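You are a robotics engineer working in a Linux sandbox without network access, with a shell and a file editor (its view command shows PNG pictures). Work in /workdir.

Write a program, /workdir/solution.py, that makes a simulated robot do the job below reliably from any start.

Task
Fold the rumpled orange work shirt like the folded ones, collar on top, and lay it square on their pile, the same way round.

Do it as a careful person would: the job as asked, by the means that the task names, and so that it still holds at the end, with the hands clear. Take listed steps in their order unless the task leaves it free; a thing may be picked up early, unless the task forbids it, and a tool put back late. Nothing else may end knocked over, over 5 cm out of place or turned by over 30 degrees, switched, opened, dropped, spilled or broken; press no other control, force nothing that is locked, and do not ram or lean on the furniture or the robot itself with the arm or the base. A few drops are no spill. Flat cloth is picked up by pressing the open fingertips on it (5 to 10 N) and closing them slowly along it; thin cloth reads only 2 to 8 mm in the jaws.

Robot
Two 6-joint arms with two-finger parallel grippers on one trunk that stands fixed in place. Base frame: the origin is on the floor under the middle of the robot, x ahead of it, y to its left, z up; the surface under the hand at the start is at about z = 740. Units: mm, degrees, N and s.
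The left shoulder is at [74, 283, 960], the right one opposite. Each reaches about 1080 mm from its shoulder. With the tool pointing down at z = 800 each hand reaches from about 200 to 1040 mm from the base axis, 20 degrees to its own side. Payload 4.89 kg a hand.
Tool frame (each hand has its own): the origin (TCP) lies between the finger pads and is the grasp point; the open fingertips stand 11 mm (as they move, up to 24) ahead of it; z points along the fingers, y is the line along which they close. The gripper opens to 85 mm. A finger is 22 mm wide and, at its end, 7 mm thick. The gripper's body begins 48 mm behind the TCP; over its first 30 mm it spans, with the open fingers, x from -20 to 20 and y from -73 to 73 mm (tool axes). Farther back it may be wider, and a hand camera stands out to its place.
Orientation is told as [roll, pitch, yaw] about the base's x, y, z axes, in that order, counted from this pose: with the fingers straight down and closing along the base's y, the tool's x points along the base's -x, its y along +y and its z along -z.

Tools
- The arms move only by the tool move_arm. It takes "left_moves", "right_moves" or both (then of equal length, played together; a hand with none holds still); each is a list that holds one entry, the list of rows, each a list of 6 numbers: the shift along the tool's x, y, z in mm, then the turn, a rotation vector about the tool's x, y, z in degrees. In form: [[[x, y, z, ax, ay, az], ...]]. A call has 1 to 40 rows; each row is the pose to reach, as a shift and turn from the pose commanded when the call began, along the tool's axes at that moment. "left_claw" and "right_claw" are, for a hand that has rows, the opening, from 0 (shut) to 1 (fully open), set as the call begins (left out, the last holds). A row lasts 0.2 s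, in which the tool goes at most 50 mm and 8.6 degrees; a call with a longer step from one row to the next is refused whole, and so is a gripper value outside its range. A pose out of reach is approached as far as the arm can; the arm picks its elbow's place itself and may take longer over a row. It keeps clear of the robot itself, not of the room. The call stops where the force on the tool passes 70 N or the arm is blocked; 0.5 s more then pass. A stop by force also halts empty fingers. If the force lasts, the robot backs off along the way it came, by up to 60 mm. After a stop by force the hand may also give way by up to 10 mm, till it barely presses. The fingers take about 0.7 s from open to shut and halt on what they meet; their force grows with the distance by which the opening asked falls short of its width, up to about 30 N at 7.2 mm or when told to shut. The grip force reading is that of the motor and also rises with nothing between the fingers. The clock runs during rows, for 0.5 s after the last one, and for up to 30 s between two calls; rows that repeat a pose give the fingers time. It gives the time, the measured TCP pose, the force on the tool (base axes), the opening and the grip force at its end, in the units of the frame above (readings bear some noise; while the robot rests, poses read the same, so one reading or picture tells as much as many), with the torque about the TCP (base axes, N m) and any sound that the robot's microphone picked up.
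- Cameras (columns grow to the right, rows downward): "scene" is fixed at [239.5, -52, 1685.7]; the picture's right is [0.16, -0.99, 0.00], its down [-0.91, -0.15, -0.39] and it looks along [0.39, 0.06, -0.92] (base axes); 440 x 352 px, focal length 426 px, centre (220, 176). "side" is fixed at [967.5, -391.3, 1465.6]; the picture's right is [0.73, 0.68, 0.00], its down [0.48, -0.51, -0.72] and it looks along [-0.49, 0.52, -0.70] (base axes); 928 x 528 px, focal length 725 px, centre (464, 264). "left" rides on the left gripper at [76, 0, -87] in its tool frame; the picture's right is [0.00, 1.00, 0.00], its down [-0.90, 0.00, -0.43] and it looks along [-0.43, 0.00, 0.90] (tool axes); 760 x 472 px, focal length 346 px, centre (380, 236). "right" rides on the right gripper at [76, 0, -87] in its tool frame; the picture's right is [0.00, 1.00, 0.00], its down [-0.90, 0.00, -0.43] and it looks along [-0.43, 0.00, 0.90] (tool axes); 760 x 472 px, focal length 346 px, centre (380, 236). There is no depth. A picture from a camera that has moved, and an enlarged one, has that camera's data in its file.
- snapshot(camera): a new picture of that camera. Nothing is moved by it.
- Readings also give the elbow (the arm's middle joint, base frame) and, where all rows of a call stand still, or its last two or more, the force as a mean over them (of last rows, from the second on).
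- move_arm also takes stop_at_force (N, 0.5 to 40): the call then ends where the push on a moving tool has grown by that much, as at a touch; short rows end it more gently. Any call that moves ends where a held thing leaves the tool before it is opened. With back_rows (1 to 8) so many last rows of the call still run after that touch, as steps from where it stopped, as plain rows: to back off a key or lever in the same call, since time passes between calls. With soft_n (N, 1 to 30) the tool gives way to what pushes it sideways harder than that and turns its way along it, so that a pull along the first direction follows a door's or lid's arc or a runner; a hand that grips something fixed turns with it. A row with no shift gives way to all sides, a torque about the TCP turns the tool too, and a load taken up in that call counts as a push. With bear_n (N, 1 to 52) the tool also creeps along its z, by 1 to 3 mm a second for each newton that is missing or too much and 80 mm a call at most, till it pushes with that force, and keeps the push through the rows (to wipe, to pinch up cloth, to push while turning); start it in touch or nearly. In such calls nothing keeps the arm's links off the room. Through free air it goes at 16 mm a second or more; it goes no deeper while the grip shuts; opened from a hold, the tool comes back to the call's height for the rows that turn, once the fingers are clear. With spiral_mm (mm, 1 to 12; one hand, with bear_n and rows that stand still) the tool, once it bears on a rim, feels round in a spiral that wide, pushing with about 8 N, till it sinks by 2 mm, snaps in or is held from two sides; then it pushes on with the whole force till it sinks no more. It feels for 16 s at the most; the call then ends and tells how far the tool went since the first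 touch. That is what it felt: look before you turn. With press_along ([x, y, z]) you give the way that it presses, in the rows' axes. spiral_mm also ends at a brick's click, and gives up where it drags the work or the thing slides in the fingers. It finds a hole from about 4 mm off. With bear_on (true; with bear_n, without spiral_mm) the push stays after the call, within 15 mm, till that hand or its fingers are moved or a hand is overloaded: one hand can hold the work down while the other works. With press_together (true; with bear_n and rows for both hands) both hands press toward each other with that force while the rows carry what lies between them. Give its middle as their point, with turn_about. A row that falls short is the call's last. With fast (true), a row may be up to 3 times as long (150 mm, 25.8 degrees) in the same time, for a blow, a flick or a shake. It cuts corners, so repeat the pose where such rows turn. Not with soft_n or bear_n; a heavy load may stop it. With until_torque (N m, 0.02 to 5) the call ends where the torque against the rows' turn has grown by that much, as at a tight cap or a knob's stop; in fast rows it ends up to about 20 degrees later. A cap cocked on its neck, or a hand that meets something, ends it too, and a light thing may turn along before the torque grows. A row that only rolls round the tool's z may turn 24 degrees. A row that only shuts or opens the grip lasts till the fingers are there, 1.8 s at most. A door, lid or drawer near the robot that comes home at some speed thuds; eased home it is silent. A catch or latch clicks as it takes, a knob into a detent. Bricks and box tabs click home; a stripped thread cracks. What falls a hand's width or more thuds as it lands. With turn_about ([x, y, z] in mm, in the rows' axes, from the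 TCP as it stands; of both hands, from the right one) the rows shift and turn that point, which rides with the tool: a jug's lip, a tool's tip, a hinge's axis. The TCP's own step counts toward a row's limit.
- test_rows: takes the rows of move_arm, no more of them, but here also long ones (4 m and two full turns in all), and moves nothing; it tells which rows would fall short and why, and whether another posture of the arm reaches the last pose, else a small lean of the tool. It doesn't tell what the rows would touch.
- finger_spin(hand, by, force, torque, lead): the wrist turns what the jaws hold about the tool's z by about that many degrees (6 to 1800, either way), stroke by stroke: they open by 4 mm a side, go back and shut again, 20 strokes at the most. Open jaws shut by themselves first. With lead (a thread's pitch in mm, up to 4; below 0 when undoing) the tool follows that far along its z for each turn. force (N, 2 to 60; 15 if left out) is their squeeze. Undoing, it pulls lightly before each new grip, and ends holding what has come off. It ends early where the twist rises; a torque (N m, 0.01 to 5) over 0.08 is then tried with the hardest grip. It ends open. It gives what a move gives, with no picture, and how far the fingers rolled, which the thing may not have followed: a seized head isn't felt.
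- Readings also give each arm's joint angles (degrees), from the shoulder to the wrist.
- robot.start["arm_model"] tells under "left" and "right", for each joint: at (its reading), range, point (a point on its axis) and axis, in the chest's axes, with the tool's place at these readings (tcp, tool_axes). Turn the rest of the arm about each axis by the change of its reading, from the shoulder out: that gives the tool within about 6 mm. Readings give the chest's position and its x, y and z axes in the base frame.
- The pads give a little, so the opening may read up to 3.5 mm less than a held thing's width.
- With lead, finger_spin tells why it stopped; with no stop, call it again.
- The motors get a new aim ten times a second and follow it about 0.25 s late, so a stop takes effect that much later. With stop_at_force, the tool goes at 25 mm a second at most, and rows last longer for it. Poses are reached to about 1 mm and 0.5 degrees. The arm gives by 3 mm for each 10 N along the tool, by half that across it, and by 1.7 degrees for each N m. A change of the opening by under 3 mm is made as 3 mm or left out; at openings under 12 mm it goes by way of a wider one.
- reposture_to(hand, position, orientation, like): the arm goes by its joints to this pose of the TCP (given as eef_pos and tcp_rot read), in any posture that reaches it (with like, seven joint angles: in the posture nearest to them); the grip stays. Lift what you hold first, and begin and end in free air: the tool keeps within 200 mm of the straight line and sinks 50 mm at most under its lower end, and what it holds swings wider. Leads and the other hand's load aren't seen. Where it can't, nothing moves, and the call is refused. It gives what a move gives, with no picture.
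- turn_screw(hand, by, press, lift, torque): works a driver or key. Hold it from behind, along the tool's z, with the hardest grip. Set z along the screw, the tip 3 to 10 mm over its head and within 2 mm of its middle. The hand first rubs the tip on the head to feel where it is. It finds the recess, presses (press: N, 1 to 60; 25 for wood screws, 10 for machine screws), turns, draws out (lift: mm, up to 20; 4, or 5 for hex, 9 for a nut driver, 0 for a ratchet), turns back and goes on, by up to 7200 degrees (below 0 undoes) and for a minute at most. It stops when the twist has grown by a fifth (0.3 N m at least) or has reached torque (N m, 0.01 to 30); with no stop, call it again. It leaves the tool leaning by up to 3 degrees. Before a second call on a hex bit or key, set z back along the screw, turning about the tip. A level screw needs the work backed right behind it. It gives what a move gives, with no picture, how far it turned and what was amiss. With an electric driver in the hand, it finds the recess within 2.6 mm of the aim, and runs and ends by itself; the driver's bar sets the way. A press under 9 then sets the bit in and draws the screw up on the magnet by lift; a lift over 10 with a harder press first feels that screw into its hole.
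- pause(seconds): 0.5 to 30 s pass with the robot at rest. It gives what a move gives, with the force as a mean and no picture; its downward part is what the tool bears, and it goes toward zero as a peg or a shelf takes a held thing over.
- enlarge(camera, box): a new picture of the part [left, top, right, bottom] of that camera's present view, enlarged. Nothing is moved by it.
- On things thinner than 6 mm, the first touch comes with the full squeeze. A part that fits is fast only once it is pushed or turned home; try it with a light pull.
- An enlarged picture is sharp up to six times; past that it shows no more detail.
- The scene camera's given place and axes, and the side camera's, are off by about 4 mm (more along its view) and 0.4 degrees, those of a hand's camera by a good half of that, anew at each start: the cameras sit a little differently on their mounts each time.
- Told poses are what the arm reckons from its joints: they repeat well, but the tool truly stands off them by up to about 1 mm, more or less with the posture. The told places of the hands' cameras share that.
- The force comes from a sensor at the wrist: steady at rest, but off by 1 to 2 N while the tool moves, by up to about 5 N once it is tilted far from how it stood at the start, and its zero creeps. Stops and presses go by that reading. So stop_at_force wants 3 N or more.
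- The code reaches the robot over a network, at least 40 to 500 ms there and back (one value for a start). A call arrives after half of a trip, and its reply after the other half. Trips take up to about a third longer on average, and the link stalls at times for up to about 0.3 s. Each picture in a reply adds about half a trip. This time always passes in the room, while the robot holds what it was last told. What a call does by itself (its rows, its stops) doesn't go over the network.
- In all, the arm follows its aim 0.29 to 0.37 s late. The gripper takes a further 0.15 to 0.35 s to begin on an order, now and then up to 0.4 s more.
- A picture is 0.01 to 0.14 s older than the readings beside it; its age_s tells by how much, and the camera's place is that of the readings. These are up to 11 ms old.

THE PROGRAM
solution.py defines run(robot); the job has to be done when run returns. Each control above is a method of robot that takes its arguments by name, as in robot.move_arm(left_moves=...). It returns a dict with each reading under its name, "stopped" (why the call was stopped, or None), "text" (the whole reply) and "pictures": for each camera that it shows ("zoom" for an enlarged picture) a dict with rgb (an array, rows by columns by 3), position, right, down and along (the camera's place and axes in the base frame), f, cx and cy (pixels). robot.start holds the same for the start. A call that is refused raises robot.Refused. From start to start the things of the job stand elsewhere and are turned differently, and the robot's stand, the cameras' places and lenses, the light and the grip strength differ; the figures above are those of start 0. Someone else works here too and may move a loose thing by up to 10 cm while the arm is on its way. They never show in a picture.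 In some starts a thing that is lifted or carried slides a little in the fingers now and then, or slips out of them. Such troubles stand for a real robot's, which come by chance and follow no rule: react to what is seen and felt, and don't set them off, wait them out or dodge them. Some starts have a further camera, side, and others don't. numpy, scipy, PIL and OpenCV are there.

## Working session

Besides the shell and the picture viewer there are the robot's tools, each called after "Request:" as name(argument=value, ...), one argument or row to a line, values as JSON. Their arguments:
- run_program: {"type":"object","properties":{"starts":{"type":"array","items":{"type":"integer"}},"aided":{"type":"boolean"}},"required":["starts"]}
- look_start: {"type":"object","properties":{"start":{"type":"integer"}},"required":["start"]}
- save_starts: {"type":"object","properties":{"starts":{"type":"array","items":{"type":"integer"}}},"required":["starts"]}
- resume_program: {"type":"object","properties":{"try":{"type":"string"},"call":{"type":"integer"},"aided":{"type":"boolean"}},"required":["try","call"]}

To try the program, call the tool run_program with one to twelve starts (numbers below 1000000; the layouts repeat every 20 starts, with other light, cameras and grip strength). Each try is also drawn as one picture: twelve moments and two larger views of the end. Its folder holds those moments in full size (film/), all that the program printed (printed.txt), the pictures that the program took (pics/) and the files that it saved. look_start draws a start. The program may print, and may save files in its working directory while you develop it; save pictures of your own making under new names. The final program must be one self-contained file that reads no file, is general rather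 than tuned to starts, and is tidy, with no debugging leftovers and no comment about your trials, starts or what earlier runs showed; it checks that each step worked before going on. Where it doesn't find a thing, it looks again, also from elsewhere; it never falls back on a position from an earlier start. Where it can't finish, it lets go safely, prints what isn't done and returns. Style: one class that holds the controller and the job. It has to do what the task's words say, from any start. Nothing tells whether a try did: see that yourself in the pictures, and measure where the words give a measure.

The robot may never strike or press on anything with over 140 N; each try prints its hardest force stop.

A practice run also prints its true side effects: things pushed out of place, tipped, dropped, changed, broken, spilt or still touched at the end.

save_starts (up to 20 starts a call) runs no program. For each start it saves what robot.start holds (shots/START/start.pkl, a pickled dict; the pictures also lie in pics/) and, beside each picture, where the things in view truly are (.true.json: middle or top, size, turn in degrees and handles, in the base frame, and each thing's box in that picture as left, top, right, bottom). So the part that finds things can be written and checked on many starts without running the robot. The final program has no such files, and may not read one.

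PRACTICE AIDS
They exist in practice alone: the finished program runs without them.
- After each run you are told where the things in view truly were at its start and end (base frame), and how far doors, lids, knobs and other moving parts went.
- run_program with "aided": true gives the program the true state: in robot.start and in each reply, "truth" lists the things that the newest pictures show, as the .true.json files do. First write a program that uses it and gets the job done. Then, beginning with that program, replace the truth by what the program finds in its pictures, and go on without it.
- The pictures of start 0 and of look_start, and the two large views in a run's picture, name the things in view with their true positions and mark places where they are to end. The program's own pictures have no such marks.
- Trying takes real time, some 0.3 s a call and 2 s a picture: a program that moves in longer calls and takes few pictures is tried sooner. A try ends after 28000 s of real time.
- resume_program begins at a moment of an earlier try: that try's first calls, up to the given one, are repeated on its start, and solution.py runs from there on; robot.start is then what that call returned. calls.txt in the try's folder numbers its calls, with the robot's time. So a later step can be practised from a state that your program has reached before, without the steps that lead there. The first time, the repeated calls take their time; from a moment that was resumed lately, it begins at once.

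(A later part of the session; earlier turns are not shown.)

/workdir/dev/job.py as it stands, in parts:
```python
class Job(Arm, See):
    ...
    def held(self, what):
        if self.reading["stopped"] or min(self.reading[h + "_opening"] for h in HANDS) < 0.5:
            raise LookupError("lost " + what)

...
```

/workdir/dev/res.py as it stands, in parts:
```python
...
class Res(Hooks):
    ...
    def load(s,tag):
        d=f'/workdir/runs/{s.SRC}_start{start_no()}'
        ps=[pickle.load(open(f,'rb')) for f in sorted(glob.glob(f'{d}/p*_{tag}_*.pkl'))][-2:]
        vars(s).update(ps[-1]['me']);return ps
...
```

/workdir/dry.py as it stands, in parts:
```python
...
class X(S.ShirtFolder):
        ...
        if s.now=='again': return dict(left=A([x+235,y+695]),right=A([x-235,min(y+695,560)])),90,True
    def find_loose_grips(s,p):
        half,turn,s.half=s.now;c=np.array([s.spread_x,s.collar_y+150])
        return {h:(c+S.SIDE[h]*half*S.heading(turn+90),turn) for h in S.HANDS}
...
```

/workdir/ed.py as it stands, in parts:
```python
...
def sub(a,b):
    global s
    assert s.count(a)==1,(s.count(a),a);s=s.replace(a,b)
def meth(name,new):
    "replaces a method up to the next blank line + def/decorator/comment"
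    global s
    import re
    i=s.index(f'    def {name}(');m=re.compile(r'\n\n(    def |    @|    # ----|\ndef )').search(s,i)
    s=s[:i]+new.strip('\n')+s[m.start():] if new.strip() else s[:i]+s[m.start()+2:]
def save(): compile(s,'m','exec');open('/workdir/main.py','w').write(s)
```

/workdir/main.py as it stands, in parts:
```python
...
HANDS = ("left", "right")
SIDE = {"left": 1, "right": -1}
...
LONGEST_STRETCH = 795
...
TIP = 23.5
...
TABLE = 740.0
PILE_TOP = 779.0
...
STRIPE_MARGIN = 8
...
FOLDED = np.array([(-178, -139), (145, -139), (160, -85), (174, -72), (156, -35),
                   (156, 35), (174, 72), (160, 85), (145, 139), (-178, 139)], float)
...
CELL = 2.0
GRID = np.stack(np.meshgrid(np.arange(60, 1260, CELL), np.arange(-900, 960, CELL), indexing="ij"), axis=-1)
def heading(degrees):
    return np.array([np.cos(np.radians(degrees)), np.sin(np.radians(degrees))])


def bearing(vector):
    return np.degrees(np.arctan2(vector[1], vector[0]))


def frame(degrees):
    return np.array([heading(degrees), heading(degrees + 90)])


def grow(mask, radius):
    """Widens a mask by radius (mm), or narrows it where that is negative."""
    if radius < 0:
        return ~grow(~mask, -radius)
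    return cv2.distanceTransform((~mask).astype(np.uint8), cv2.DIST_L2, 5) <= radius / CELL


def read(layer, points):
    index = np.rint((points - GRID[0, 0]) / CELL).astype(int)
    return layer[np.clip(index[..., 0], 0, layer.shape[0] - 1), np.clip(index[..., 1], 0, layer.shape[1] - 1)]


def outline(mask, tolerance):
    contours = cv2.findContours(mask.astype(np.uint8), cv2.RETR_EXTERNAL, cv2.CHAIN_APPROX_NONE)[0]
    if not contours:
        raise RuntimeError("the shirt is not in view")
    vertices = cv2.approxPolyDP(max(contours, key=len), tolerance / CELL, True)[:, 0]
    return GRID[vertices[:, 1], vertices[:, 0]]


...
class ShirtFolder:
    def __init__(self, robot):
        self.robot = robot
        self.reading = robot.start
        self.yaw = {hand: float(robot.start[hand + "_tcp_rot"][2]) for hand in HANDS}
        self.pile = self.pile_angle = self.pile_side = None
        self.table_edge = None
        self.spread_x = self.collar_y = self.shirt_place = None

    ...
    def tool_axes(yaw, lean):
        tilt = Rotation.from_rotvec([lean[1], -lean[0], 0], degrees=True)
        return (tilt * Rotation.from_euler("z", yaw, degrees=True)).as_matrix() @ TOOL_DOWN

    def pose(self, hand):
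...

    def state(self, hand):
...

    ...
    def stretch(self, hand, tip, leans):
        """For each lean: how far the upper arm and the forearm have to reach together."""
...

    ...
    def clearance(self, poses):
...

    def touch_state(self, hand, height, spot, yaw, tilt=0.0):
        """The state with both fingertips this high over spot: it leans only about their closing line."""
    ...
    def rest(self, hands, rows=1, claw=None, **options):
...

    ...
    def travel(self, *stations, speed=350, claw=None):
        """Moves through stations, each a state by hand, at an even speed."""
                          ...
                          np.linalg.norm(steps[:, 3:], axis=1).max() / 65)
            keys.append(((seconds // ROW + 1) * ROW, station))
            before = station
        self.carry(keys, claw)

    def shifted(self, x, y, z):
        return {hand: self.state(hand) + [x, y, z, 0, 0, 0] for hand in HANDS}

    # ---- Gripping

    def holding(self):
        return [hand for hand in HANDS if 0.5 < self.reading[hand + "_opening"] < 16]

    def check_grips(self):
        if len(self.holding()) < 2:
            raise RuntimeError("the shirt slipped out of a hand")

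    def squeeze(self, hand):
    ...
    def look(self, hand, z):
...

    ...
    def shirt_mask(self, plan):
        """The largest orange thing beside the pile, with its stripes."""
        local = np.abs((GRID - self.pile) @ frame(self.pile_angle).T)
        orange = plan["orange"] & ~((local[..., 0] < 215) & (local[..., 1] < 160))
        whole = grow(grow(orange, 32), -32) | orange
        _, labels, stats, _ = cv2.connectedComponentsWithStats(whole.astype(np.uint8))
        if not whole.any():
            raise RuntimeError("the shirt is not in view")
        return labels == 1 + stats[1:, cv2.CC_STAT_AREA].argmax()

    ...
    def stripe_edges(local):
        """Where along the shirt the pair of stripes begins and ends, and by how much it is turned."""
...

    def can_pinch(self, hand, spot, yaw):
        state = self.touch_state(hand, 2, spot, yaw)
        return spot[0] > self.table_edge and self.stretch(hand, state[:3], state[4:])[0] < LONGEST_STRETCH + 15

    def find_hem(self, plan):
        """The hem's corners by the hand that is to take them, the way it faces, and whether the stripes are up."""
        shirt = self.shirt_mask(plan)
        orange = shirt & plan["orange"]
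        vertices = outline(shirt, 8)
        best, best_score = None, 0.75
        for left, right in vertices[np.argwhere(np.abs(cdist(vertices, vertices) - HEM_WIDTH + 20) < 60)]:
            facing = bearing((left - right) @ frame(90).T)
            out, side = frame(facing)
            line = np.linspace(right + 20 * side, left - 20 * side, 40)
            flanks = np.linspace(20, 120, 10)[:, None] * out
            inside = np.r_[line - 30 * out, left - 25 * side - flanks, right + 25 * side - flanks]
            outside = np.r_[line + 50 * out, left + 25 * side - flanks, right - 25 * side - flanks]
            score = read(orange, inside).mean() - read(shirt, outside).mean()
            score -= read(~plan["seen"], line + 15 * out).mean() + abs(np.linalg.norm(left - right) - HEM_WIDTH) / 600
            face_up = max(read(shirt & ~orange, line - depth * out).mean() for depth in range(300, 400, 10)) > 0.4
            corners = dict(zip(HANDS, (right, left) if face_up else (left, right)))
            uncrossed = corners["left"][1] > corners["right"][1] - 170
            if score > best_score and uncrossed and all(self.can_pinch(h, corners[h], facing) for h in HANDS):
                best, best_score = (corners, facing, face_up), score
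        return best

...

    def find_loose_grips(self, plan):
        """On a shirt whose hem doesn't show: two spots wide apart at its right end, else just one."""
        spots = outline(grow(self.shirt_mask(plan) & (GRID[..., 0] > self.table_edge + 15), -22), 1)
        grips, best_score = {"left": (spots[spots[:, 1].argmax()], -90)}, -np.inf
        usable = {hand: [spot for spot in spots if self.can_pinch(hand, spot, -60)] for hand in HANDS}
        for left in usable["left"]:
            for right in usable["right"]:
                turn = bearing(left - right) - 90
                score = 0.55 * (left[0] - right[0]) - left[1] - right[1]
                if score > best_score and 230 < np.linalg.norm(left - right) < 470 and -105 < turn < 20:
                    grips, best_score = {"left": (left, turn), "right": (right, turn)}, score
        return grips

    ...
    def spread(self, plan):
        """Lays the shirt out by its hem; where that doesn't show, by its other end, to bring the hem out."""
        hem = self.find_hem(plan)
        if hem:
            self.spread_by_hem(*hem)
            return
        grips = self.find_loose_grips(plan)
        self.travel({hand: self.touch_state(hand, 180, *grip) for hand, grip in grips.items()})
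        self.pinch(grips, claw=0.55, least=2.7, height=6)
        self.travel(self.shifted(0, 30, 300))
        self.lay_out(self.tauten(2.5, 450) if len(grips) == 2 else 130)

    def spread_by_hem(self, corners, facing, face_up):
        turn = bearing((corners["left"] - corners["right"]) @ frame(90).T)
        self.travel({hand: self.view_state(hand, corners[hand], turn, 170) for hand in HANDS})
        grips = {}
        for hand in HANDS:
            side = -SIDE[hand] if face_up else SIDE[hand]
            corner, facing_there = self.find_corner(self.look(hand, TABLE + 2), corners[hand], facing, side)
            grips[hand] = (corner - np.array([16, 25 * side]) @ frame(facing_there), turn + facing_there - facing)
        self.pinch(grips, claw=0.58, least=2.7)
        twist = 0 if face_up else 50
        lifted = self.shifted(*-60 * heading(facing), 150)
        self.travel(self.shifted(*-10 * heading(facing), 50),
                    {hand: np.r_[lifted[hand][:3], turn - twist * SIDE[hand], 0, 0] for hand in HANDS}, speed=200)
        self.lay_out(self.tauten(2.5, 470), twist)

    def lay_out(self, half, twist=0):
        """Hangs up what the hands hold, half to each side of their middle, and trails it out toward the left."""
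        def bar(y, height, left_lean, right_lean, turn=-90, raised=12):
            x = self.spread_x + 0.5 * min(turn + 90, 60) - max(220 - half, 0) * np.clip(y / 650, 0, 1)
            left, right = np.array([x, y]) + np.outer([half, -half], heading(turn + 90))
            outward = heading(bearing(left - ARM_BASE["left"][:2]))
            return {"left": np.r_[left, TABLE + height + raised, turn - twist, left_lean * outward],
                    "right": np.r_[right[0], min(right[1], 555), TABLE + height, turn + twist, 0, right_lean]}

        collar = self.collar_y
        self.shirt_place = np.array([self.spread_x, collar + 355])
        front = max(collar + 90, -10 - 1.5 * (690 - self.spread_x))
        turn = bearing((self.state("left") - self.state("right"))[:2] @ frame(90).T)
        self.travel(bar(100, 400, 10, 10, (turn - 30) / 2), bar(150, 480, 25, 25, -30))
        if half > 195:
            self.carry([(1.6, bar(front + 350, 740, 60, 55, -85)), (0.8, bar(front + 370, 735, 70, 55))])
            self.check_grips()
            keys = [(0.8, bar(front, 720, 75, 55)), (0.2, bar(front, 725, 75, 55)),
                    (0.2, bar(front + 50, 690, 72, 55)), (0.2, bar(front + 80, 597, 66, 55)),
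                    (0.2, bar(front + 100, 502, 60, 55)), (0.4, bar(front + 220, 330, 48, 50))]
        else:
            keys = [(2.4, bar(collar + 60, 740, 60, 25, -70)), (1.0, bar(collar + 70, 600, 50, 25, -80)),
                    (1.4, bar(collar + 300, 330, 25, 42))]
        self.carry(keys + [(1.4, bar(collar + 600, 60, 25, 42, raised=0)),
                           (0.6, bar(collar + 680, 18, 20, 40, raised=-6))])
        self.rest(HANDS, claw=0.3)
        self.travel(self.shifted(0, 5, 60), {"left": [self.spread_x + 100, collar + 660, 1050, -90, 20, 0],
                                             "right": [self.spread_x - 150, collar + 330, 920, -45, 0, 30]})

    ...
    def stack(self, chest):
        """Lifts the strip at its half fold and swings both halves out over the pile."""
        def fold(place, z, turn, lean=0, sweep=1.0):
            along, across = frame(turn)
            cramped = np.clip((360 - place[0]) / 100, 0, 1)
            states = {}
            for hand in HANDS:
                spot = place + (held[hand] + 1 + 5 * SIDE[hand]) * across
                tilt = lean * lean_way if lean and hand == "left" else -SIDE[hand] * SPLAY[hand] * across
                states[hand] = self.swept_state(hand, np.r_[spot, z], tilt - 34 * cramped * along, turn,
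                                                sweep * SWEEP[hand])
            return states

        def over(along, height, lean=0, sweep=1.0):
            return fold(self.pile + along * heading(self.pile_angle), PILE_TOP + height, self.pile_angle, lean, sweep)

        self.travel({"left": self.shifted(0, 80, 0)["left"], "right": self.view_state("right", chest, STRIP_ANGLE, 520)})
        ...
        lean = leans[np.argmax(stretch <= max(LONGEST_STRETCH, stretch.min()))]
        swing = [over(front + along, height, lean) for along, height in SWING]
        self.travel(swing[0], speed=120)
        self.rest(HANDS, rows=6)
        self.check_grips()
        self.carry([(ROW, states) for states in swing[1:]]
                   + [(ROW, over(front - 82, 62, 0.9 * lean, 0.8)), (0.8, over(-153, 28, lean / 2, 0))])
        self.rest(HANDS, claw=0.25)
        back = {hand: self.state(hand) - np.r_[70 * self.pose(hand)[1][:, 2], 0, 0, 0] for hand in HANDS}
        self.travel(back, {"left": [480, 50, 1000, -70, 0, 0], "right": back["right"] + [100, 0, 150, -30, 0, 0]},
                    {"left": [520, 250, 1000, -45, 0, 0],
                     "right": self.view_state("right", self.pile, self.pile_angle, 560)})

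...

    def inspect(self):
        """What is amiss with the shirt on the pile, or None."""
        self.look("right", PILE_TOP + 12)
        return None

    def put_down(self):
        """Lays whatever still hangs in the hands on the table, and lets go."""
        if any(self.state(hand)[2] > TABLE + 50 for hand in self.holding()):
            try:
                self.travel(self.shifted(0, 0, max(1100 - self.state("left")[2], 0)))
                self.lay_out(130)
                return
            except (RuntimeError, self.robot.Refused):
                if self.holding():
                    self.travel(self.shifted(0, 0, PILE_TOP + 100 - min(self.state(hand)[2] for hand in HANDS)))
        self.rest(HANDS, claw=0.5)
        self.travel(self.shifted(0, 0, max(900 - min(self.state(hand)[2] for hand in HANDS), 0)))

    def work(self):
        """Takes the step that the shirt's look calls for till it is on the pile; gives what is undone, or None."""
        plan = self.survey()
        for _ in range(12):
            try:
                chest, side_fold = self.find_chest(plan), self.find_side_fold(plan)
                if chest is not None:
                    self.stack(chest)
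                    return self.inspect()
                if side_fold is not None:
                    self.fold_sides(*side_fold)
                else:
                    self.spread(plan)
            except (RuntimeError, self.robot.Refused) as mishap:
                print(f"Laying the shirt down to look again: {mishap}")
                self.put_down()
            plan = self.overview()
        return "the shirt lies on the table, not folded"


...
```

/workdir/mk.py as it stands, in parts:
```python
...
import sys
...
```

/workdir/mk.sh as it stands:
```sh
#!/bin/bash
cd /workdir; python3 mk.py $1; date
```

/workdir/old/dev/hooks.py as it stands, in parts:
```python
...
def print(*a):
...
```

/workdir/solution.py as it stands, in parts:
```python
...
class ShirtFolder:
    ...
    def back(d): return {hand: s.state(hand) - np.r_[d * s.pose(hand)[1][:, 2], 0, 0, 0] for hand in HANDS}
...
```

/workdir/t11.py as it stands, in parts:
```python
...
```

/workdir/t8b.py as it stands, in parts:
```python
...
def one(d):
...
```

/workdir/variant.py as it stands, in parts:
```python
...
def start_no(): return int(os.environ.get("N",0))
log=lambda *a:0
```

View /workdir/runs/036_start323/look.png

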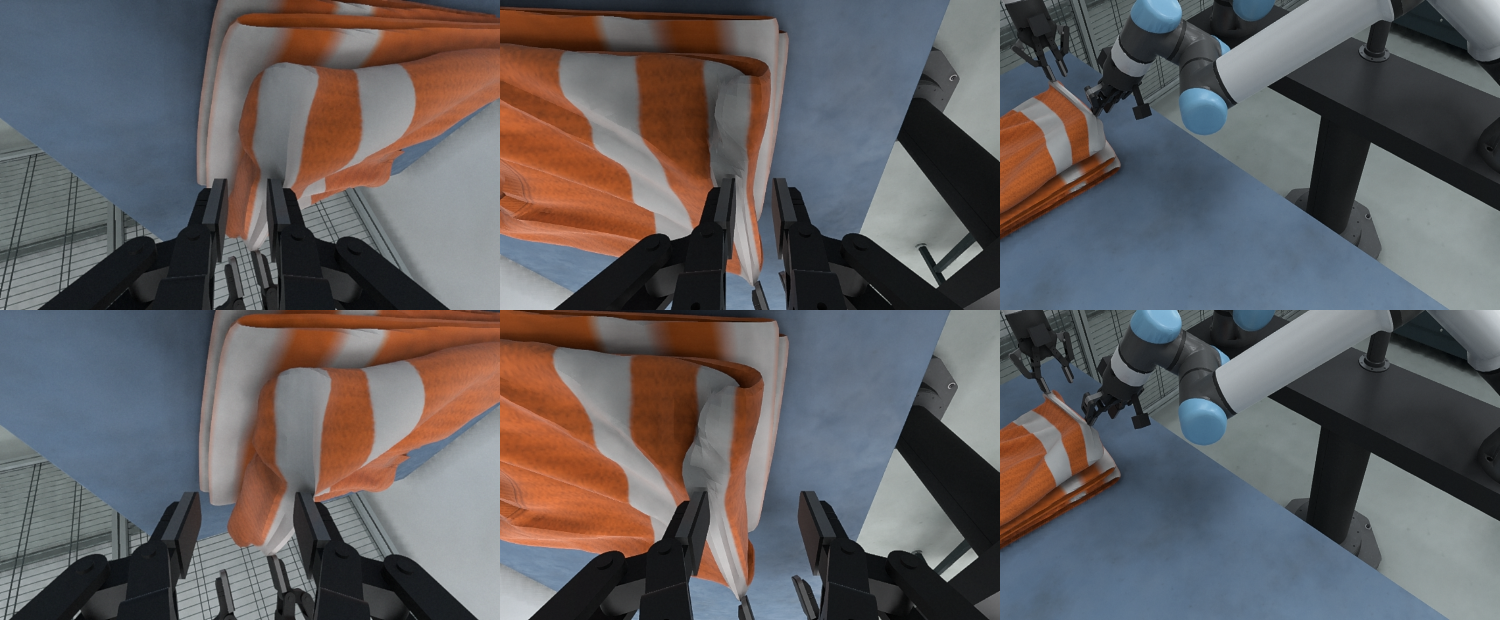

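```bash
cd /workdir && cat > dev/r1.py <<'E'
def run(robot):
    s=ShirtFolder(robot);ims=[]
    def shot(): 
        ims.append(np.hstack([cv2.resize(robot.snapshot(camera=c)['pictures'][c]['rgb'],(500,310)) for c in('left','right','side')]))
        print([(s.reading[h+'_opening'],s.reading[h+'_wrist_force']) for h in HANDS],s.clearance({}))
    along,across=frame(-7.5)
    def go(a,i,z): return {hand: s.state(hand) + np.r_[a*along-i*SIDE[hand]*across,z, 0, 0, 0] for hand in HANDS}
    s.travel(go(-8,4,30),speed=120);shot()
    s.travel(go(-8,0,30),speed=120);shot()
    cv2.imwrite('look.png',np.vstack(ims)[...,::-1])
E
cat main.py dev/r1.py > solution.py
```

```text
(no output)
```

Request:
resume_program(
  try="033_start323",
  call=56,
)

```text
start 323: the program ran to its end; ended at 122 s after 8 calls; force stops 0; side effects: none; picture: runs/037_start323/film.png
truly, at the start (base frame, mm): orange work shirt middle [665.0, 62.0, 759.0], its own corners (two of the hem, then the upper outer ends) [[965.0, 296.0, 742.0], [884.0, -188.0, 742.0], [593.0, -83.0, 741.0], [486.0, 249.0, 741.0]], the middle of its top edge [512.0, -74.0, 747.0], 52% lying open; folded work shirt middle [774.0, -449.0, 769.0], turned -98.0 degrees; folded work shirt middle [778.0, -448.0, 749.0], turned -101.0 degrees
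truly, at the end (base frame, mm): orange work shirt middle [759.0, -449.0, 797.0], its own corners (two of the hem, then the upper outer ends) [[883.0, -402.0, 786.0], [882.0, -507.0, 784.0], [858.0, -453.0, 791.0], [874.0, -477.0, 789.0]], the middle of its top edge [940.0, -480.0, 781.0], 27% lying open; folded work shirt middle [774.0, -449.0, 769.0], turned -98.0 degrees; folded work shirt middle [778.0, -448.0, 749.0], turned -101.0 degrees
[(21.6, [-0.1, 1.2, -0.4]), (20.8, [0.4, -1.0, -1.7])] 69.89649013445307
[(21.6, [0.1, 1.1, -0.3]), (20.8, [-0.8, -1.7, -1.0])] 70.26888159688467
```

View /workdir/runs/037_start323/look.png

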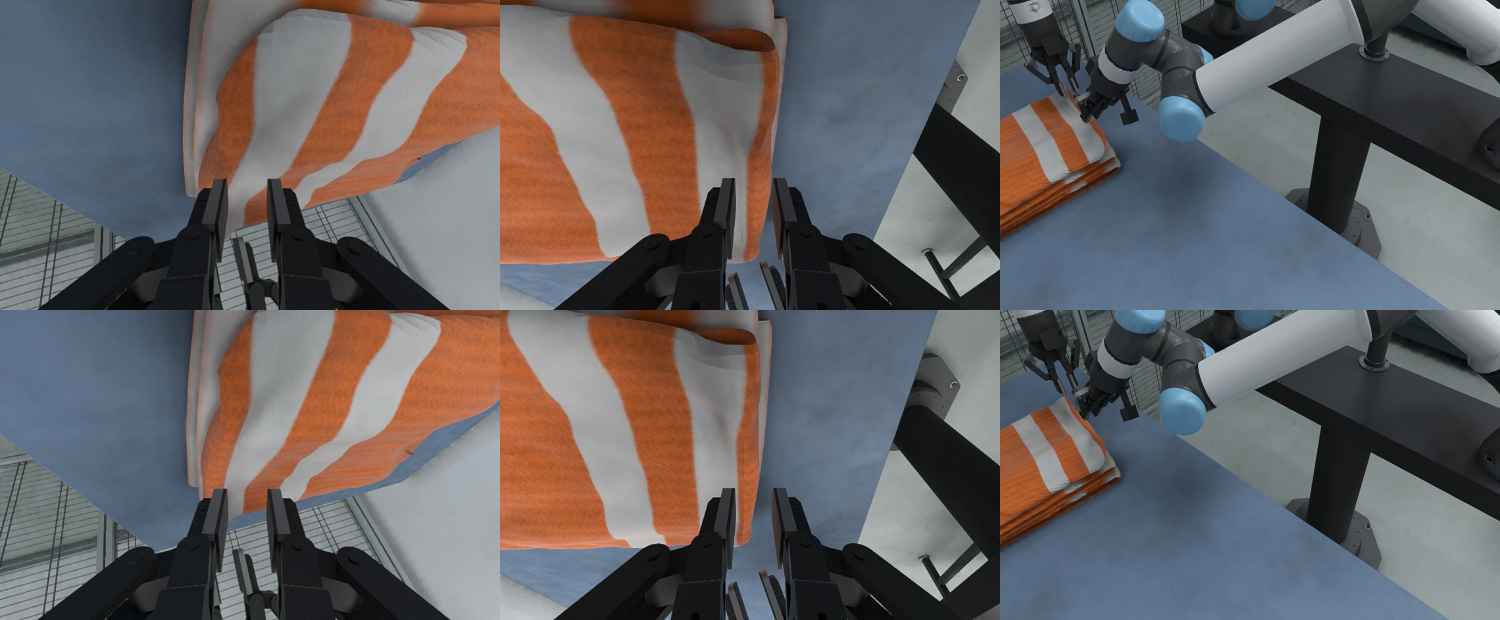

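```bash
cd /workdir && cat t10.py ed.py ms.py; python3 - <<'E'
from ed import *
sub("def fold(place, z, turn, lean=0, sweep=1.0):","def fold(place, z, turn, lean=0, sweep=1.0, apart=5):")
sub("(held[hand] + 1 + 5 * SIDE[hand])","(held[hand] + 1 + apart * SIDE[hand])")
sub("""        def over(along, height, lean=0, sweep=1.0):
            return fold(self.pile + along * heading(self.pile_angle), PILE_TOP + height, self.pile_angle, lean, sweep)
""","""        def over(along, height, *posture):
            return fold(self.pile + along * heading(self.pile_angle), PILE_TOP + height, self.pile_angle, *posture)
""")
sub("""        back = {hand: self.state(hand) - np.r_[70 * self.pose(hand)[1][:, 2], 0, 0, 0] for hand in HANDS}
        self.travel(back, {"left": [480, 50, 1000, -70, 0, 0], "right": back["right"] + [100, 0, 150, -30, 0, 0]},
""","""        # Hands that part before they are clear would hook the fold over their fingertips.
        self.travel(over(-161, 58, lean / 2, 0, 1), over(-170, 100, lean / 2, 0, 1), speed=120)
        self.travel({"left": [480, 50, 1000, -70, 0, 0], "right": self.state("right") + [100, -20, 150, -30, 0, 0]},
""")
save()
E
./mk.sh g6; C=1 python3 dry.py "range(20)"
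```

```text
# finder regression on saved pictures
import numpy as np,glob,sys,pickle,warnings
import main as S
L=pickle.load(open('lay.pkl','rb'));F=S.ShirtFolder.__new__(S.ShirtFolder)
for d in sorted(sum([glob.glob(f'runs/{r}_*') for r in sys.argv[1:]],[])):
    n=int(d.split('start')[1]);ld=lambda t,h,i=-1:pickle.load(open(sorted(glob.glob(f'{d}/*_{t}_{h}.pkl'))[i],'rb'))
    try: vars(F).update(ld('strip','left')['me']);ld('end','right')
    except IndexError: continue
    o=d[5:].replace('_start',' ')+' '
    for t in('survey','flat','strip'):
        pl=F.merge([F.plan(ld(t,h),744) for h in (S.HANDS if t!='survey' else ['left'])]);o+='-C'[F.find_chest(pl) is not None]+'-S'[F.find_side_fold(pl) is not None]+' '
    p=ld('over','right');vars(F).update(p['me']);pl=F.plan(p,775)
    v=(S.GRID-p['states']['right'][:2])@S.heading(F.pile_angle)>130;pl={k:pl[k]&v for k in('seen','orange')}
    sc,c,a=F.match_folded(pl,F.pile,F.pile_angle+np.arange(-20,21,2),120,4);s0=F.match_folded(pl,F.pile,[F.pile_angle],4,4)[0]
    o+=f'over {s0:.2f} {sc:.2f} {((c-F.pile)@S.frame(F.pile_angle).T).round()} {a-F.pile_angle:.0f} | '
    pl=F.plan(ld('end','right'),795);loc=(S.GRID-F.pile)@S.frame(F.pile_angle).T
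    org=pl['orange']&(abs(loc)<300).all(2);wh=S.grow(S.grow(org,32),-32)
    st=loc[S.grow(wh&~org,-8)];st=st[st[:,0]>-105];lo,up,sk=F.stripe_edges(st)
    o+=f'{lo:.0f} {up:.0f} skew {sk:.1f} ext {loc[org].min(0).round()} {loc[org].max(0).round()}'
    print(o)
s=open('/workdir/main.py').read()
def sub(a,b):
    global s
    assert s.count(a)==1,(s.count(a),a);s=s.replace(a,b)
def meth(name,new):
    "replaces a method up to the next blank line + def/decorator/comment"
    global s
    import re
    i=s.index(f'    def {name}(');m=re.compile(r'\n\n(    def |    @|    # ----|\ndef )').search(s,i)
    s=s[:i]+new.strip('\n')+s[m.start():] if new.strip() else s[:i]+s[m.start()+2:]
def save(): compile(s,'m','exec');open('/workdir/main.py','w').write(s)
# measures strips and end outlines: python3 ms.py run
import cv2,numpy as np,glob,sys,os,pickle
import main as S
L=pickle.load(open('lay.pkl','rb'))
N=sys.argv[1] if len(sys.argv)>1 and sys.argv[1]!='-' else sorted(os.listdir('runs'))[-1][:3]
F=S.ShirtFolder.__new__(S.ShirtFolder);F.table_edge=None
f=lambda a:' '.join('%4.0f'%v for v in a)
for d in sorted(glob.glob(f'runs/{N}_*'),key=lambda d:int(d.split('start')[1])):
    n=int(d.split('start')[1]);F.pile,F.pile_angle=np.array(L[n%20]['c'])[:2],L[n%20]['a']
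    ld=lambda t,h:pickle.load(open(sorted(glob.glob(f'{d}/*_{t}_{h}.pkl'))[-1],'rb'))
    o=f'{n:4d}'
    try:
        pl=F.merge([F.plan(ld('strip',h),750) for h in S.HANDS]);m=F.shirt_mask(pl);og,a,loc=F.body_axis(m,60,600)
        top=loc[:,0].max();c=F.find_collar(loc)[0];e=S.extent(loc,[40,150,top-385,top-170,top-60])
        o+=f' len {top:.0f} w {f(np.ptp(e,axis=0))} collar {c:3.0f}'
        pl=F.plan(ld('end','right'),795);loc=(S.GRID[pl['orange']]-F.pile)@S.frame(F.pile_angle).T;loc=loc[(abs(loc)<230).all(1)]
        e=S.extent(loc,[-112,-20,40,90,125])
        o+=f' | L {f(e[1])} R {f(-e[0])} | max {loc[:,1].max():.0f} {-loc[:,1].min():.0f} far {loc[:,0].max():.0f}'
    except IndexError: pass
    print(o)
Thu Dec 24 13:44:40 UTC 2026
stack:651 {'clear': ((40, 'w2', 'tool'), 19, 9)}
stack:662 {'clear': ((40, 'w2', 'elbow'), 9, 3)}
stack:665 {'clear': ((23, 'w2', 'upper'), 7, 2), 'D': (-811, 7, 5)}
```

```bash
cd /workdir && python3 - <<'E'
from ed import *
meth('inspect','''
    def inspect(self):
        """What is amiss with the shirt on the pile, or None."""
        local = (GRID - self.pile) @ frame(self.pile_angle).T
        orange = self.look("right", PILE_TOP + 16)["orange"] & (np.abs(local) < 300).all(axis=-1)
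        if (np.abs(local[orange]) > np.abs(FOLDED).max(axis=0) + 25).any():
            return "the shirt lies on the pile, but reaches over its edges"
        upper_stripe = local[grow(bridged(orange) & ~orange, -STRIPE_MARGIN) & (local[..., 0] > -105)]
        if len(upper_stripe) * CELL ** 2 < 4500 or not abs(self.stripe_edges(upper_stripe)[2]) < 8:
            return "the shirt lies on the pile, but its chest is not smooth and square"
        return None
''')
sub("whole = grow(grow(orange, 32), -32) | orange","whole = bridged(orange)")
sub('''def read(layer''','''def bridged(orange):
    """The mask with the gaps that the stripes leave filled in."""
    return grow(grow(orange, 32), -32) | orange


def read(layer''')
save()
E
cat > t12.py <<'E'
# inspect regression
import numpy as np,glob,sys,pickle
import main as S
F=S.ShirtFolder.__new__(S.ShirtFolder)
for d in sorted(sum([glob.glob(f'runs/{r}_*') for r in sys.argv[1:]],[])):
    f=glob.glob(d+'/*_end_right.pkl')
    if not f: continue
    p=pickle.load(open(f[0],'rb'));vars(F).update(p['me']);F.photo=lambda h:p
    r=F.inspect()
    if r: print(d,r[28:])
E
python3 t12.py 028 029 030 031 033
./mk.sh g0 >/dev/null
for sc in "[(119,-57,119),'down']" "[(130,-90,130),'up']" "[(160,10,170),'again']" "[(200,-100,210),'down']"; do echo "== $sc"; python3 dry.py "[0,3,5,11,18]" "$sc"; done
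```

```text
runs/028_start315 but its chest is not smooth and square
runs/029_start302 but reaches over its edges
runs/029_start315 but reaches over its edges
runs/029_start318 but reaches over its edges
runs/030_start268 but reaches over its edges
runs/030_start311 but reaches over its edges
runs/030_start318 but reaches over its edges
runs/030_start353 but reaches over its edges
runs/031_start311 but reaches over its edges
runs/031_start331 but reaches over its edges
runs/033_start323 but reaches over its edges
== [(119,-57,119),'down']
spread>lay_out:604 {'clear': ((0, 'w2', 'cam'), 0, 30)}
spread>lay_out:607 {'clear': ((4, 'w2', 'tool'), 18, 0)}
spread>spread_by_hem>pinch:282 {'clear': ((44, 'elbow', 'tool'), 11, 2)}
spread>spread_by_hem:577 {'clear': ((11, 'elbow', 'tool'), 11, 5)}
stack:656 {'clear': ((42, 'w2', 'tool'), 3, 9)}
== [(130,-90,130),'up']
spread>lay_out:604 {'clear': ((9, 'w2', 'cam'), 0, 30)}
spread>lay_out:607 {'clear': ((19, 'w2', 'tool'), 18, 0)}
spread>spread_by_hem:568 {'clear': ((9, 'tool', 'elbow'), 5, 13)}
spread>spread_by_hem>pinch:282 {'clear': ((17, 'tool', 'elbow'), 0, 2)}
spread>spread_by_hem>pinch:283 {'clear': ((24, 'tool', 'elbow'), 0, 0)}
spread>spread_by_hem:577 {'clear': ((21, 'tool', 'elbow'), 0, 0)}
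stack:656 {'clear': ((42, 'w2', 'tool'), 3, 9)}
== [(160,10,170),'again']
spread>spread_by_hem:568 {'clear': ((-85, 'upper', 'tool'), 0, 8)}
spread>spread_by_hem>pinch:282 {'clear': ((-47, 'upper', 'tool'), 0, 0)}
spread>spread_by_hem:577 {'clear': ((-53, 'elbow', 'tool'), 3, 4)}
spread>spread_by_hem>lay_out:594 {'clear': ((-63, 'elbow', 'tool'), 3, 0)}
stack:656 {'clear': ((42, 'w2', 'tool'), 3, 9)}
== [(200,-100,210),'down']
spread:561 {'clear': ((-6, 'elbow', 'w2'), 11, 7)}
spread>pinch:282 {'clear': ((-3, 'elbow', 'tool'), 11, 0)}
spread>pinch:283 {'clear': ((31, 'elbow', 'tool'), 11, 0)}
spread:563 {'clear': ((-11, 'elbow', 'w2'), 11, 2)}
spread>spread_by_hem>pinch:282 {'clear': ((44, 'elbow', 'tool'), 11, 2)}
spread>spread_by_hem:577 {'clear': ((11, 'elbow', 'tool'), 11, 5)}
stack:656 {'clear': ((42, 'w2', 'tool'), 3, 9)}
```

```bash
cd /workdir && python3 - <<'E'
from ed import *
meth('can_pinch','''
    def can_pinch(self, spots, yaw):
        """Whether the hands reach these spots on the table and keep clear of each other there."""
        poses = {}
        for hand, spot in spots.items():
            state = self.touch_state(hand, 2, spot, yaw)
            if spot[0] < self.table_edge or self.stretch(hand, state[:3], state[4:])[0] > LONGEST_STRETCH + 15:
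                return False
            axes = self.tool_axes(yaw, state[4:])
            poses[hand] = (state[:3] - TIP * axes[:, 2], axes)
        return len(poses) < 2 or self.clearance(poses) > 40
''')
sub("all(self.can_pinch(h, corners[h], facing) for h in HANDS):","self.can_pinch(corners, turn):")
sub("""            uncrossed = corners["left"][1] > corners["right"][1] - 170
            if score > best_score and uncrossed and""","""            turn = bar_turn(corners["left"], corners["right"])
            if score > best_score and abs(turn) < 111 and""")
sub("""bearing((corners["left"] - corners["right"]) @ frame(90).T)""","""bar_turn(corners["left"], corners["right"])""")
sub("""bearing((left - right) @ frame(90).T)""","""bar_turn(left, right)""")
sub("""bearing((self.state("left") - self.state("right"))[:2] @ frame(90).T)""","""bar_turn(self.state("left"), self.state("right"))""")
sub('''def grow(mask''','''def bar_turn(left, right):
    """The way that someone faces who holds these two points in the left and the right hand."""
    return bearing((left - right)[:2] @ frame(90).T)


def grow(mask''')
meth('find_loose_grips','''
    def find_loose_grips(self, plan):
        """On a shirt whose hem doesn't show: two spots wide apart at its right end, else just one."""
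        spots = outline(grow(self.shirt_mask(plan) & (GRID[..., 0] > self.table_edge + 15), -22), 1)
        pairs = spots[np.argwhere(np.abs(cdist(spots, spots) - 350) < 120)]
        for left, right in sorted(pairs, key=lambda pair: pair[:, 1].sum() - 0.55 * (pair[0, 0] - pair[1, 0])):
            turn = bar_turn(left, right)
            if -100 < turn < 20 and self.can_pinch({"left": left, "right": right}, turn):
                return {"left": (left, turn), "right": (right, turn)}
        return {"left": (spots[spots[:, 1].argmax()], -90)}
''')
sub("return len(poses) < 2 or self.clearance(poses) > 40","return self.clearance(poses) > 40")
sub("""        def bar(y, height, left_lean, right_lean, turn=-90, raised=12):
""","""        def bar(y, height, left_lean, right_lean, turn=-90, raised=12):
            turn = max(turn, -90 + 0.35 * (195 - half))
""")
sub("if len(grips) == 2 else 130)","if len(grips) == 2 else 190)")
meth('put_down','''
    def put_down(self):
        """Lays whatever still hangs in the hands on the table, and lets go."""
        if any(self.state(hand)[2] > TABLE + 50 for hand in self.holding()):
            with suppress(*self.mishaps):
                self.level(1100)
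                if "left" in self.holding():
                    self.rest(["right"], claw=0.5)
                self.lay_out(190)
            with suppress(*self.mishaps):
                if self.holding():
                    self.level(PILE_TOP + 60)
        self.rest(HANDS, claw=0.5)
        self.level(920)
''')
sub('''    # ---- Gripping
''','''    def level(self, z):
        """Raises or lowers both hands till the lower one is at z."""
        self.travel(self.shifted(0, 0, z - min(self.state(hand)[2] for hand in HANDS)))

    # ---- Gripping
''')
sub("        self.reading = robot.start\n","        self.mishaps = (RuntimeError, robot.Refused)\n        self.reading = robot.start\n")
sub("except (RuntimeError, self.robot.Refused) as mishap:","except self.mishaps as mishap:")
sub("import cv2\n","from contextlib import suppress\n\nimport cv2\n")
save()
E
./mk.sh g0 >/dev/null
for sc in "[(119,-57,119),'down']" "[(150,-90,150),'up']" ; do echo "== $sc"; python3 dry.py "[0,3,5,11,18]" "$sc"; done
for sl in "('spread>spread_by_hem>lay_out',2,.5)" "('fold_sides',1,.9)" "('fold_sides',2,.3)" "('stack',3,.4)" "('stack',3,.99)" "('stack',6,.3)"; do echo "== $sl"; python3 dry.py "[0,3,5,7,11,18]" "['hem']" "$sl" | grep -v "^stack"; done; python3 t11.py 2>&1 | tail -5; cat t8b.py | head -30
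```

```text
== [(119,-57,119),'down']
spread>lay_out:621 {'clear': ((28, 'w2', 'cam'), 11, 30)}
spread>lay_out:624 {'clear': ((43, 'w2', 'cam'), 5, 0)}
spread>spread_by_hem>pinch:294 {'clear': ((44, 'elbow', 'tool'), 11, 2)}
spread>spread_by_hem:593 {'clear': ((11, 'elbow', 'tool'), 11, 5)}
stack:673 {'clear': ((42, 'w2', 'tool'), 3, 9)}
== [(150,-90,150),'up']
spread>spread_by_hem:584 {'clear': ((9, 'tool', 'elbow'), 5, 13)}
spread>spread_by_hem>pinch:294 {'clear': ((17, 'tool', 'elbow'), 0, 2)}
spread>spread_by_hem>pinch:295 {'clear': ((24, 'tool', 'elbow'), 0, 0)}
spread>spread_by_hem:593 {'clear': ((21, 'tool', 'elbow'), 0, 0)}
stack:673 {'clear': ((42, 'w2', 'tool'), 3, 9)}
== ('spread>spread_by_hem>lay_out',2,.5)
== ('fold_sides',1,.9)
== ('fold_sides',2,.3)
== ('stack',3,.4)
== ('stack',3,.99)
== ('stack',6,.3)
  File "<string>", line 423, in can_pinch
  File "<string>", line 179, in clearance
  File "<string>", line 179, in <genexpr>
  File "<string>", line 123, in pose
AttributeError: 'ShirtFolder' object has no attribute 'reading'
import pickle,glob,numpy as np,main as S
from t8 import startpic
from multiprocessing import Pool
L=pickle.load(open('lay.pkl','rb'));src=open('/workdir/old/dev/hooks.py').read();G=dict(np=np,SIDE=S.SIDE,ARM_BASE=S.ARM_BASE);exec(src[src.index('SG='):src.index('class Hooks')],G);XE=list(G['XE'].values())
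def one(d):
    n=int(d.split('start')[1]);F=S.ShirtFolder.__new__(S.ShirtFolder);F.table_edge=None
    ps=[startpic(d,h) for h in S.HANDS]+[pickle.load(open(f,'rb')) for f in sorted(glob.glob(d+'/p0[12]*pkl'))]
    pl=F.merge([F.plan(p,779) for p in ps]);a=F.match_folded(pl,np.array([640,-200]),range(-180,180,6),500,8);b=F.match_folded(pl,np.array([640,200]),range(-180,180,12),250,8)
    F.find_table_edge(F.plan(ps[-1],740))
    return f"{n}:{a[0]:.2f}/{b[0]:.2f} e{np.linalg.norm(a[1]-L[n%20]['c'][:2]):.0f} t{F.table_edge-XE[n%20]:.0f}"
print(*Pool(2).map(one,sorted(glob.glob('runs/018*')+glob.glob('runs/02[01]*'))),sep=' | ')
```

```bash
cd /workdir && python3 - <<'E'
from ed import *
sub("return self.clearance(poses) > 40","return self.clearance(poses) > 15")
save()
E
cat t11.py; cat dev/g7.py dev/g8.py | head -60; cat lg.py
```

```text
import numpy as np,glob,sys,pickle,types
src=open('main.py').read().replace('            face_up = max(','            SC.append((round(score,2),round(read(orange, inside).mean(),2),round(read(shirt | ~plan["seen"], outside).mean(),2),round(np.linalg.norm(left-right))))\n            face_up = max(')
S=types.ModuleType('S');S.SC=[];exec(src,vars(S));F=S.ShirtFolder.__new__(S.ShirtFolder);R={}
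for d in sorted(glob.glob('runs/0[23]*')):
    n=int(d.split('start')[1])
    if n in R: continue
    try: p=pickle.load(open(d+'/p01_survey_left.pkl','rb'));vars(F).update(pickle.load(open(d+'/p03_pile_right.pkl','rb'))['me'])
    except Exception: continue
    S.SC.clear();h=F.find_hem(F.plan(p,742));R[n]=(max(S.SC,default=(0,)),n,h is not None)
print(len(R));print(*[(tuple(map(float,a)),b,c) for a,b,c in sorted(R.values())[:14]],sep='\n')

#SUB else -SIDE[hand] * SPLAY[hand] * across ==> else -SIDE[hand] * (SPLAY[hand] + V * 11 * (sweep > 0 < lean)) * across
#SUB leans = np.arange(15, 73) ==> leans = np.arange(20 + 18 * V, 73)
V=start_no()//20%2
#HOOKS
class X(Hooks):
    def put_down(s): raise RuntimeError('stop')
    def check_grips(s):
        super().check_grips()
        if s.tag=='over':
            c=(s.state('left')+s.state('right'))[:3]/2-[0,0,180];p=s.robot.start['pictures']['scene'];d=c-p['position']
            u,v=(p[k]+p['f']*(d@p[a])/(d@p['along']) for k,a in(('cx','right'),('cy','down')))
            u=int(np.clip(u,100,340));v=int(np.clip(v,90,262))
            cv2.imwrite('hang.png',s.robot.enlarge(camera='scene',box=[u-100,v-90,u+100,v+90])['pictures']['zoom']['rgb'][...,::-1])
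ShirtFolder=X

#HOOKS
ST=[311,331,315,319,303,310,325,353,268,252,338,328]
class X(Hooks):
    def put_down(s): raise RuntimeError('stop')
    def inspect(s): pass
    def stack(s,chest):
        s.tag='chest'
        s.travel({"left": s.shifted(0, 80, 0)["left"], "right": s.view_state("right", chest, -90, 520)})
        c0, angle, width = s.find_half_fold(s.look("right", TABLE + 10))
        for k in range(4):
            V=(ST.index(start_no())+k)%4;centre=c0-75*k*heading(angle)
            grips = {h: (centre + SIDE[h] * (width / 2 - INSET[h]) * heading(angle + 90), max(angle - 90 * SIDE[h], -172+(8 if k else 0)), SPLAY[h]) for h in HANDS}
            st=lambda z:{h: s.touch_state(h, z, *grips[h]) for h in HANDS}
            if k==0: a=st(100);s.travel({"left": a["left"] + [0, 60, 160, 30, 0, 0],"right": a["right"] + [0, -200, 160, -30, 0, 0]}, a)
            s.travel(st(55),st(19),speed=250,claw=.72);f0=[s.reading[h+'_wrist_force'][2] for h in HANDS]
            s.travel(st(4.5),speed=30);f1=[s.reading[h+'_wrist_force'][2] for h in HANDS]
            d = -sum(s.pose(h)[1][2] for h in HANDS);press={"bear_n":[5.5,9.5,7,14][V],"press_along":(d/np.linalg.norm(d)).tolist()}
            Base.rest(s,HANDS,**press);z=[s.state(h) for h in HANDS];f2=[s.reading[h+'_wrist_force'][2] for h in HANDS]
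            for cl in ([.58,.44,.3,0] if V==2 else [0]): Base.rest(s,HANDS,claw=cl,**press)
            r=s.reading
            for i,h in enumerate(HANDS): log('P',start_no(),k,V,h,f0[i],f1[i],f2[i],round(z[i][2]-740,1),round(s.state(h)[2]-740,1),r[h+'_wrist_force'][2],r[h+'_opening'],r[h+'_finger_force'],*(z[i]-st(4.5)[h])[3:].round(1))
            if k==0: [s.photo(h) for h in HANDS]
            Base.rest(s,HANDS,claw=.72,**press);s.travel(st(55))
ShirtFolder=X
import glob,sys,os,re
N=sys.argv[1] if len(sys.argv)>1 else sorted(os.listdir('runs'))[-1][:3]
for d in sorted(glob.glob(f'runs/{N}_*'),key=lambda d:int(d.split('start')[1])):
    o=[]
    for l in (open(d+'/log.txt') if os.path.exists(d+'/log.txt') else []):
        m=re.match(r'\[(pinch|thin|over)\]',l)
        if m: o.append(m[1].replace('pinch','p')+':'+','.join(a+'/'+b for a,b in re.findall(r'o=(\S+) g=(\S+)',l)))
        if l.startswith(("   w ","   half",'FAIL','  TEXT','  !')): o.append(l.strip()[:70])
    print(d.split('start')[1],*o)
```

```bash
cd /workdir && sed -i 's/;R={}$/;R={};F.pose=lambda h:None/' t11.py && python3 t11.py | head -4; cat > dev/g9.py <<'E'
#HOOKS
import traceback
SL={401:('spread_by_hem>lay_out',1,.8,'right'),404:('spread_by_hem>lay_out',2,.5,'left'),406:('fold_sides',1,.9,'right'),409:('fold_sides',1,.9,'left'),412:('stack',3,.4,'right'),414:('stack',3,.99,'left')}
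class X(Hooks):
    cnt=0
    def send(s,rows,claw=None,**o):
        tag='>'.join(f.name for f in traceback.extract_stack() if f.name in('spread_by_hem','lay_out','fold_sides','stack','pinch','tauten','locate_pile')).replace('spread_by_hem>spread_by_hem','spread_by_hem').replace('fold_sides>fold_sides','fold_sides').replace('stack>stack','stack')
        t,k,f,h=SL[start_no()]
        if tag==t:
            s.cnt+=1
            if s.cnt==k:
                super().send({a:r[:max(1,int(len(r)*f))] for a,r in rows.items()},claw,**o)
                Base.rest(s,[h],claw=.5);Base.rest(s,[h],claw=0);log('  ! SLIP');raise RuntimeError('slip')
        super().send(rows,claw,**o)
ShirtFolder=X
E
./mk.sh g9
```

```text
62
((0.96, 0.97, 0.0, 485.0), 318, True)
((0.97, 0.98, 0.0, 484.0), 338, True)
((0.98, 0.98, 0.0, 487.0), 207, True)
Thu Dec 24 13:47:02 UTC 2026
```

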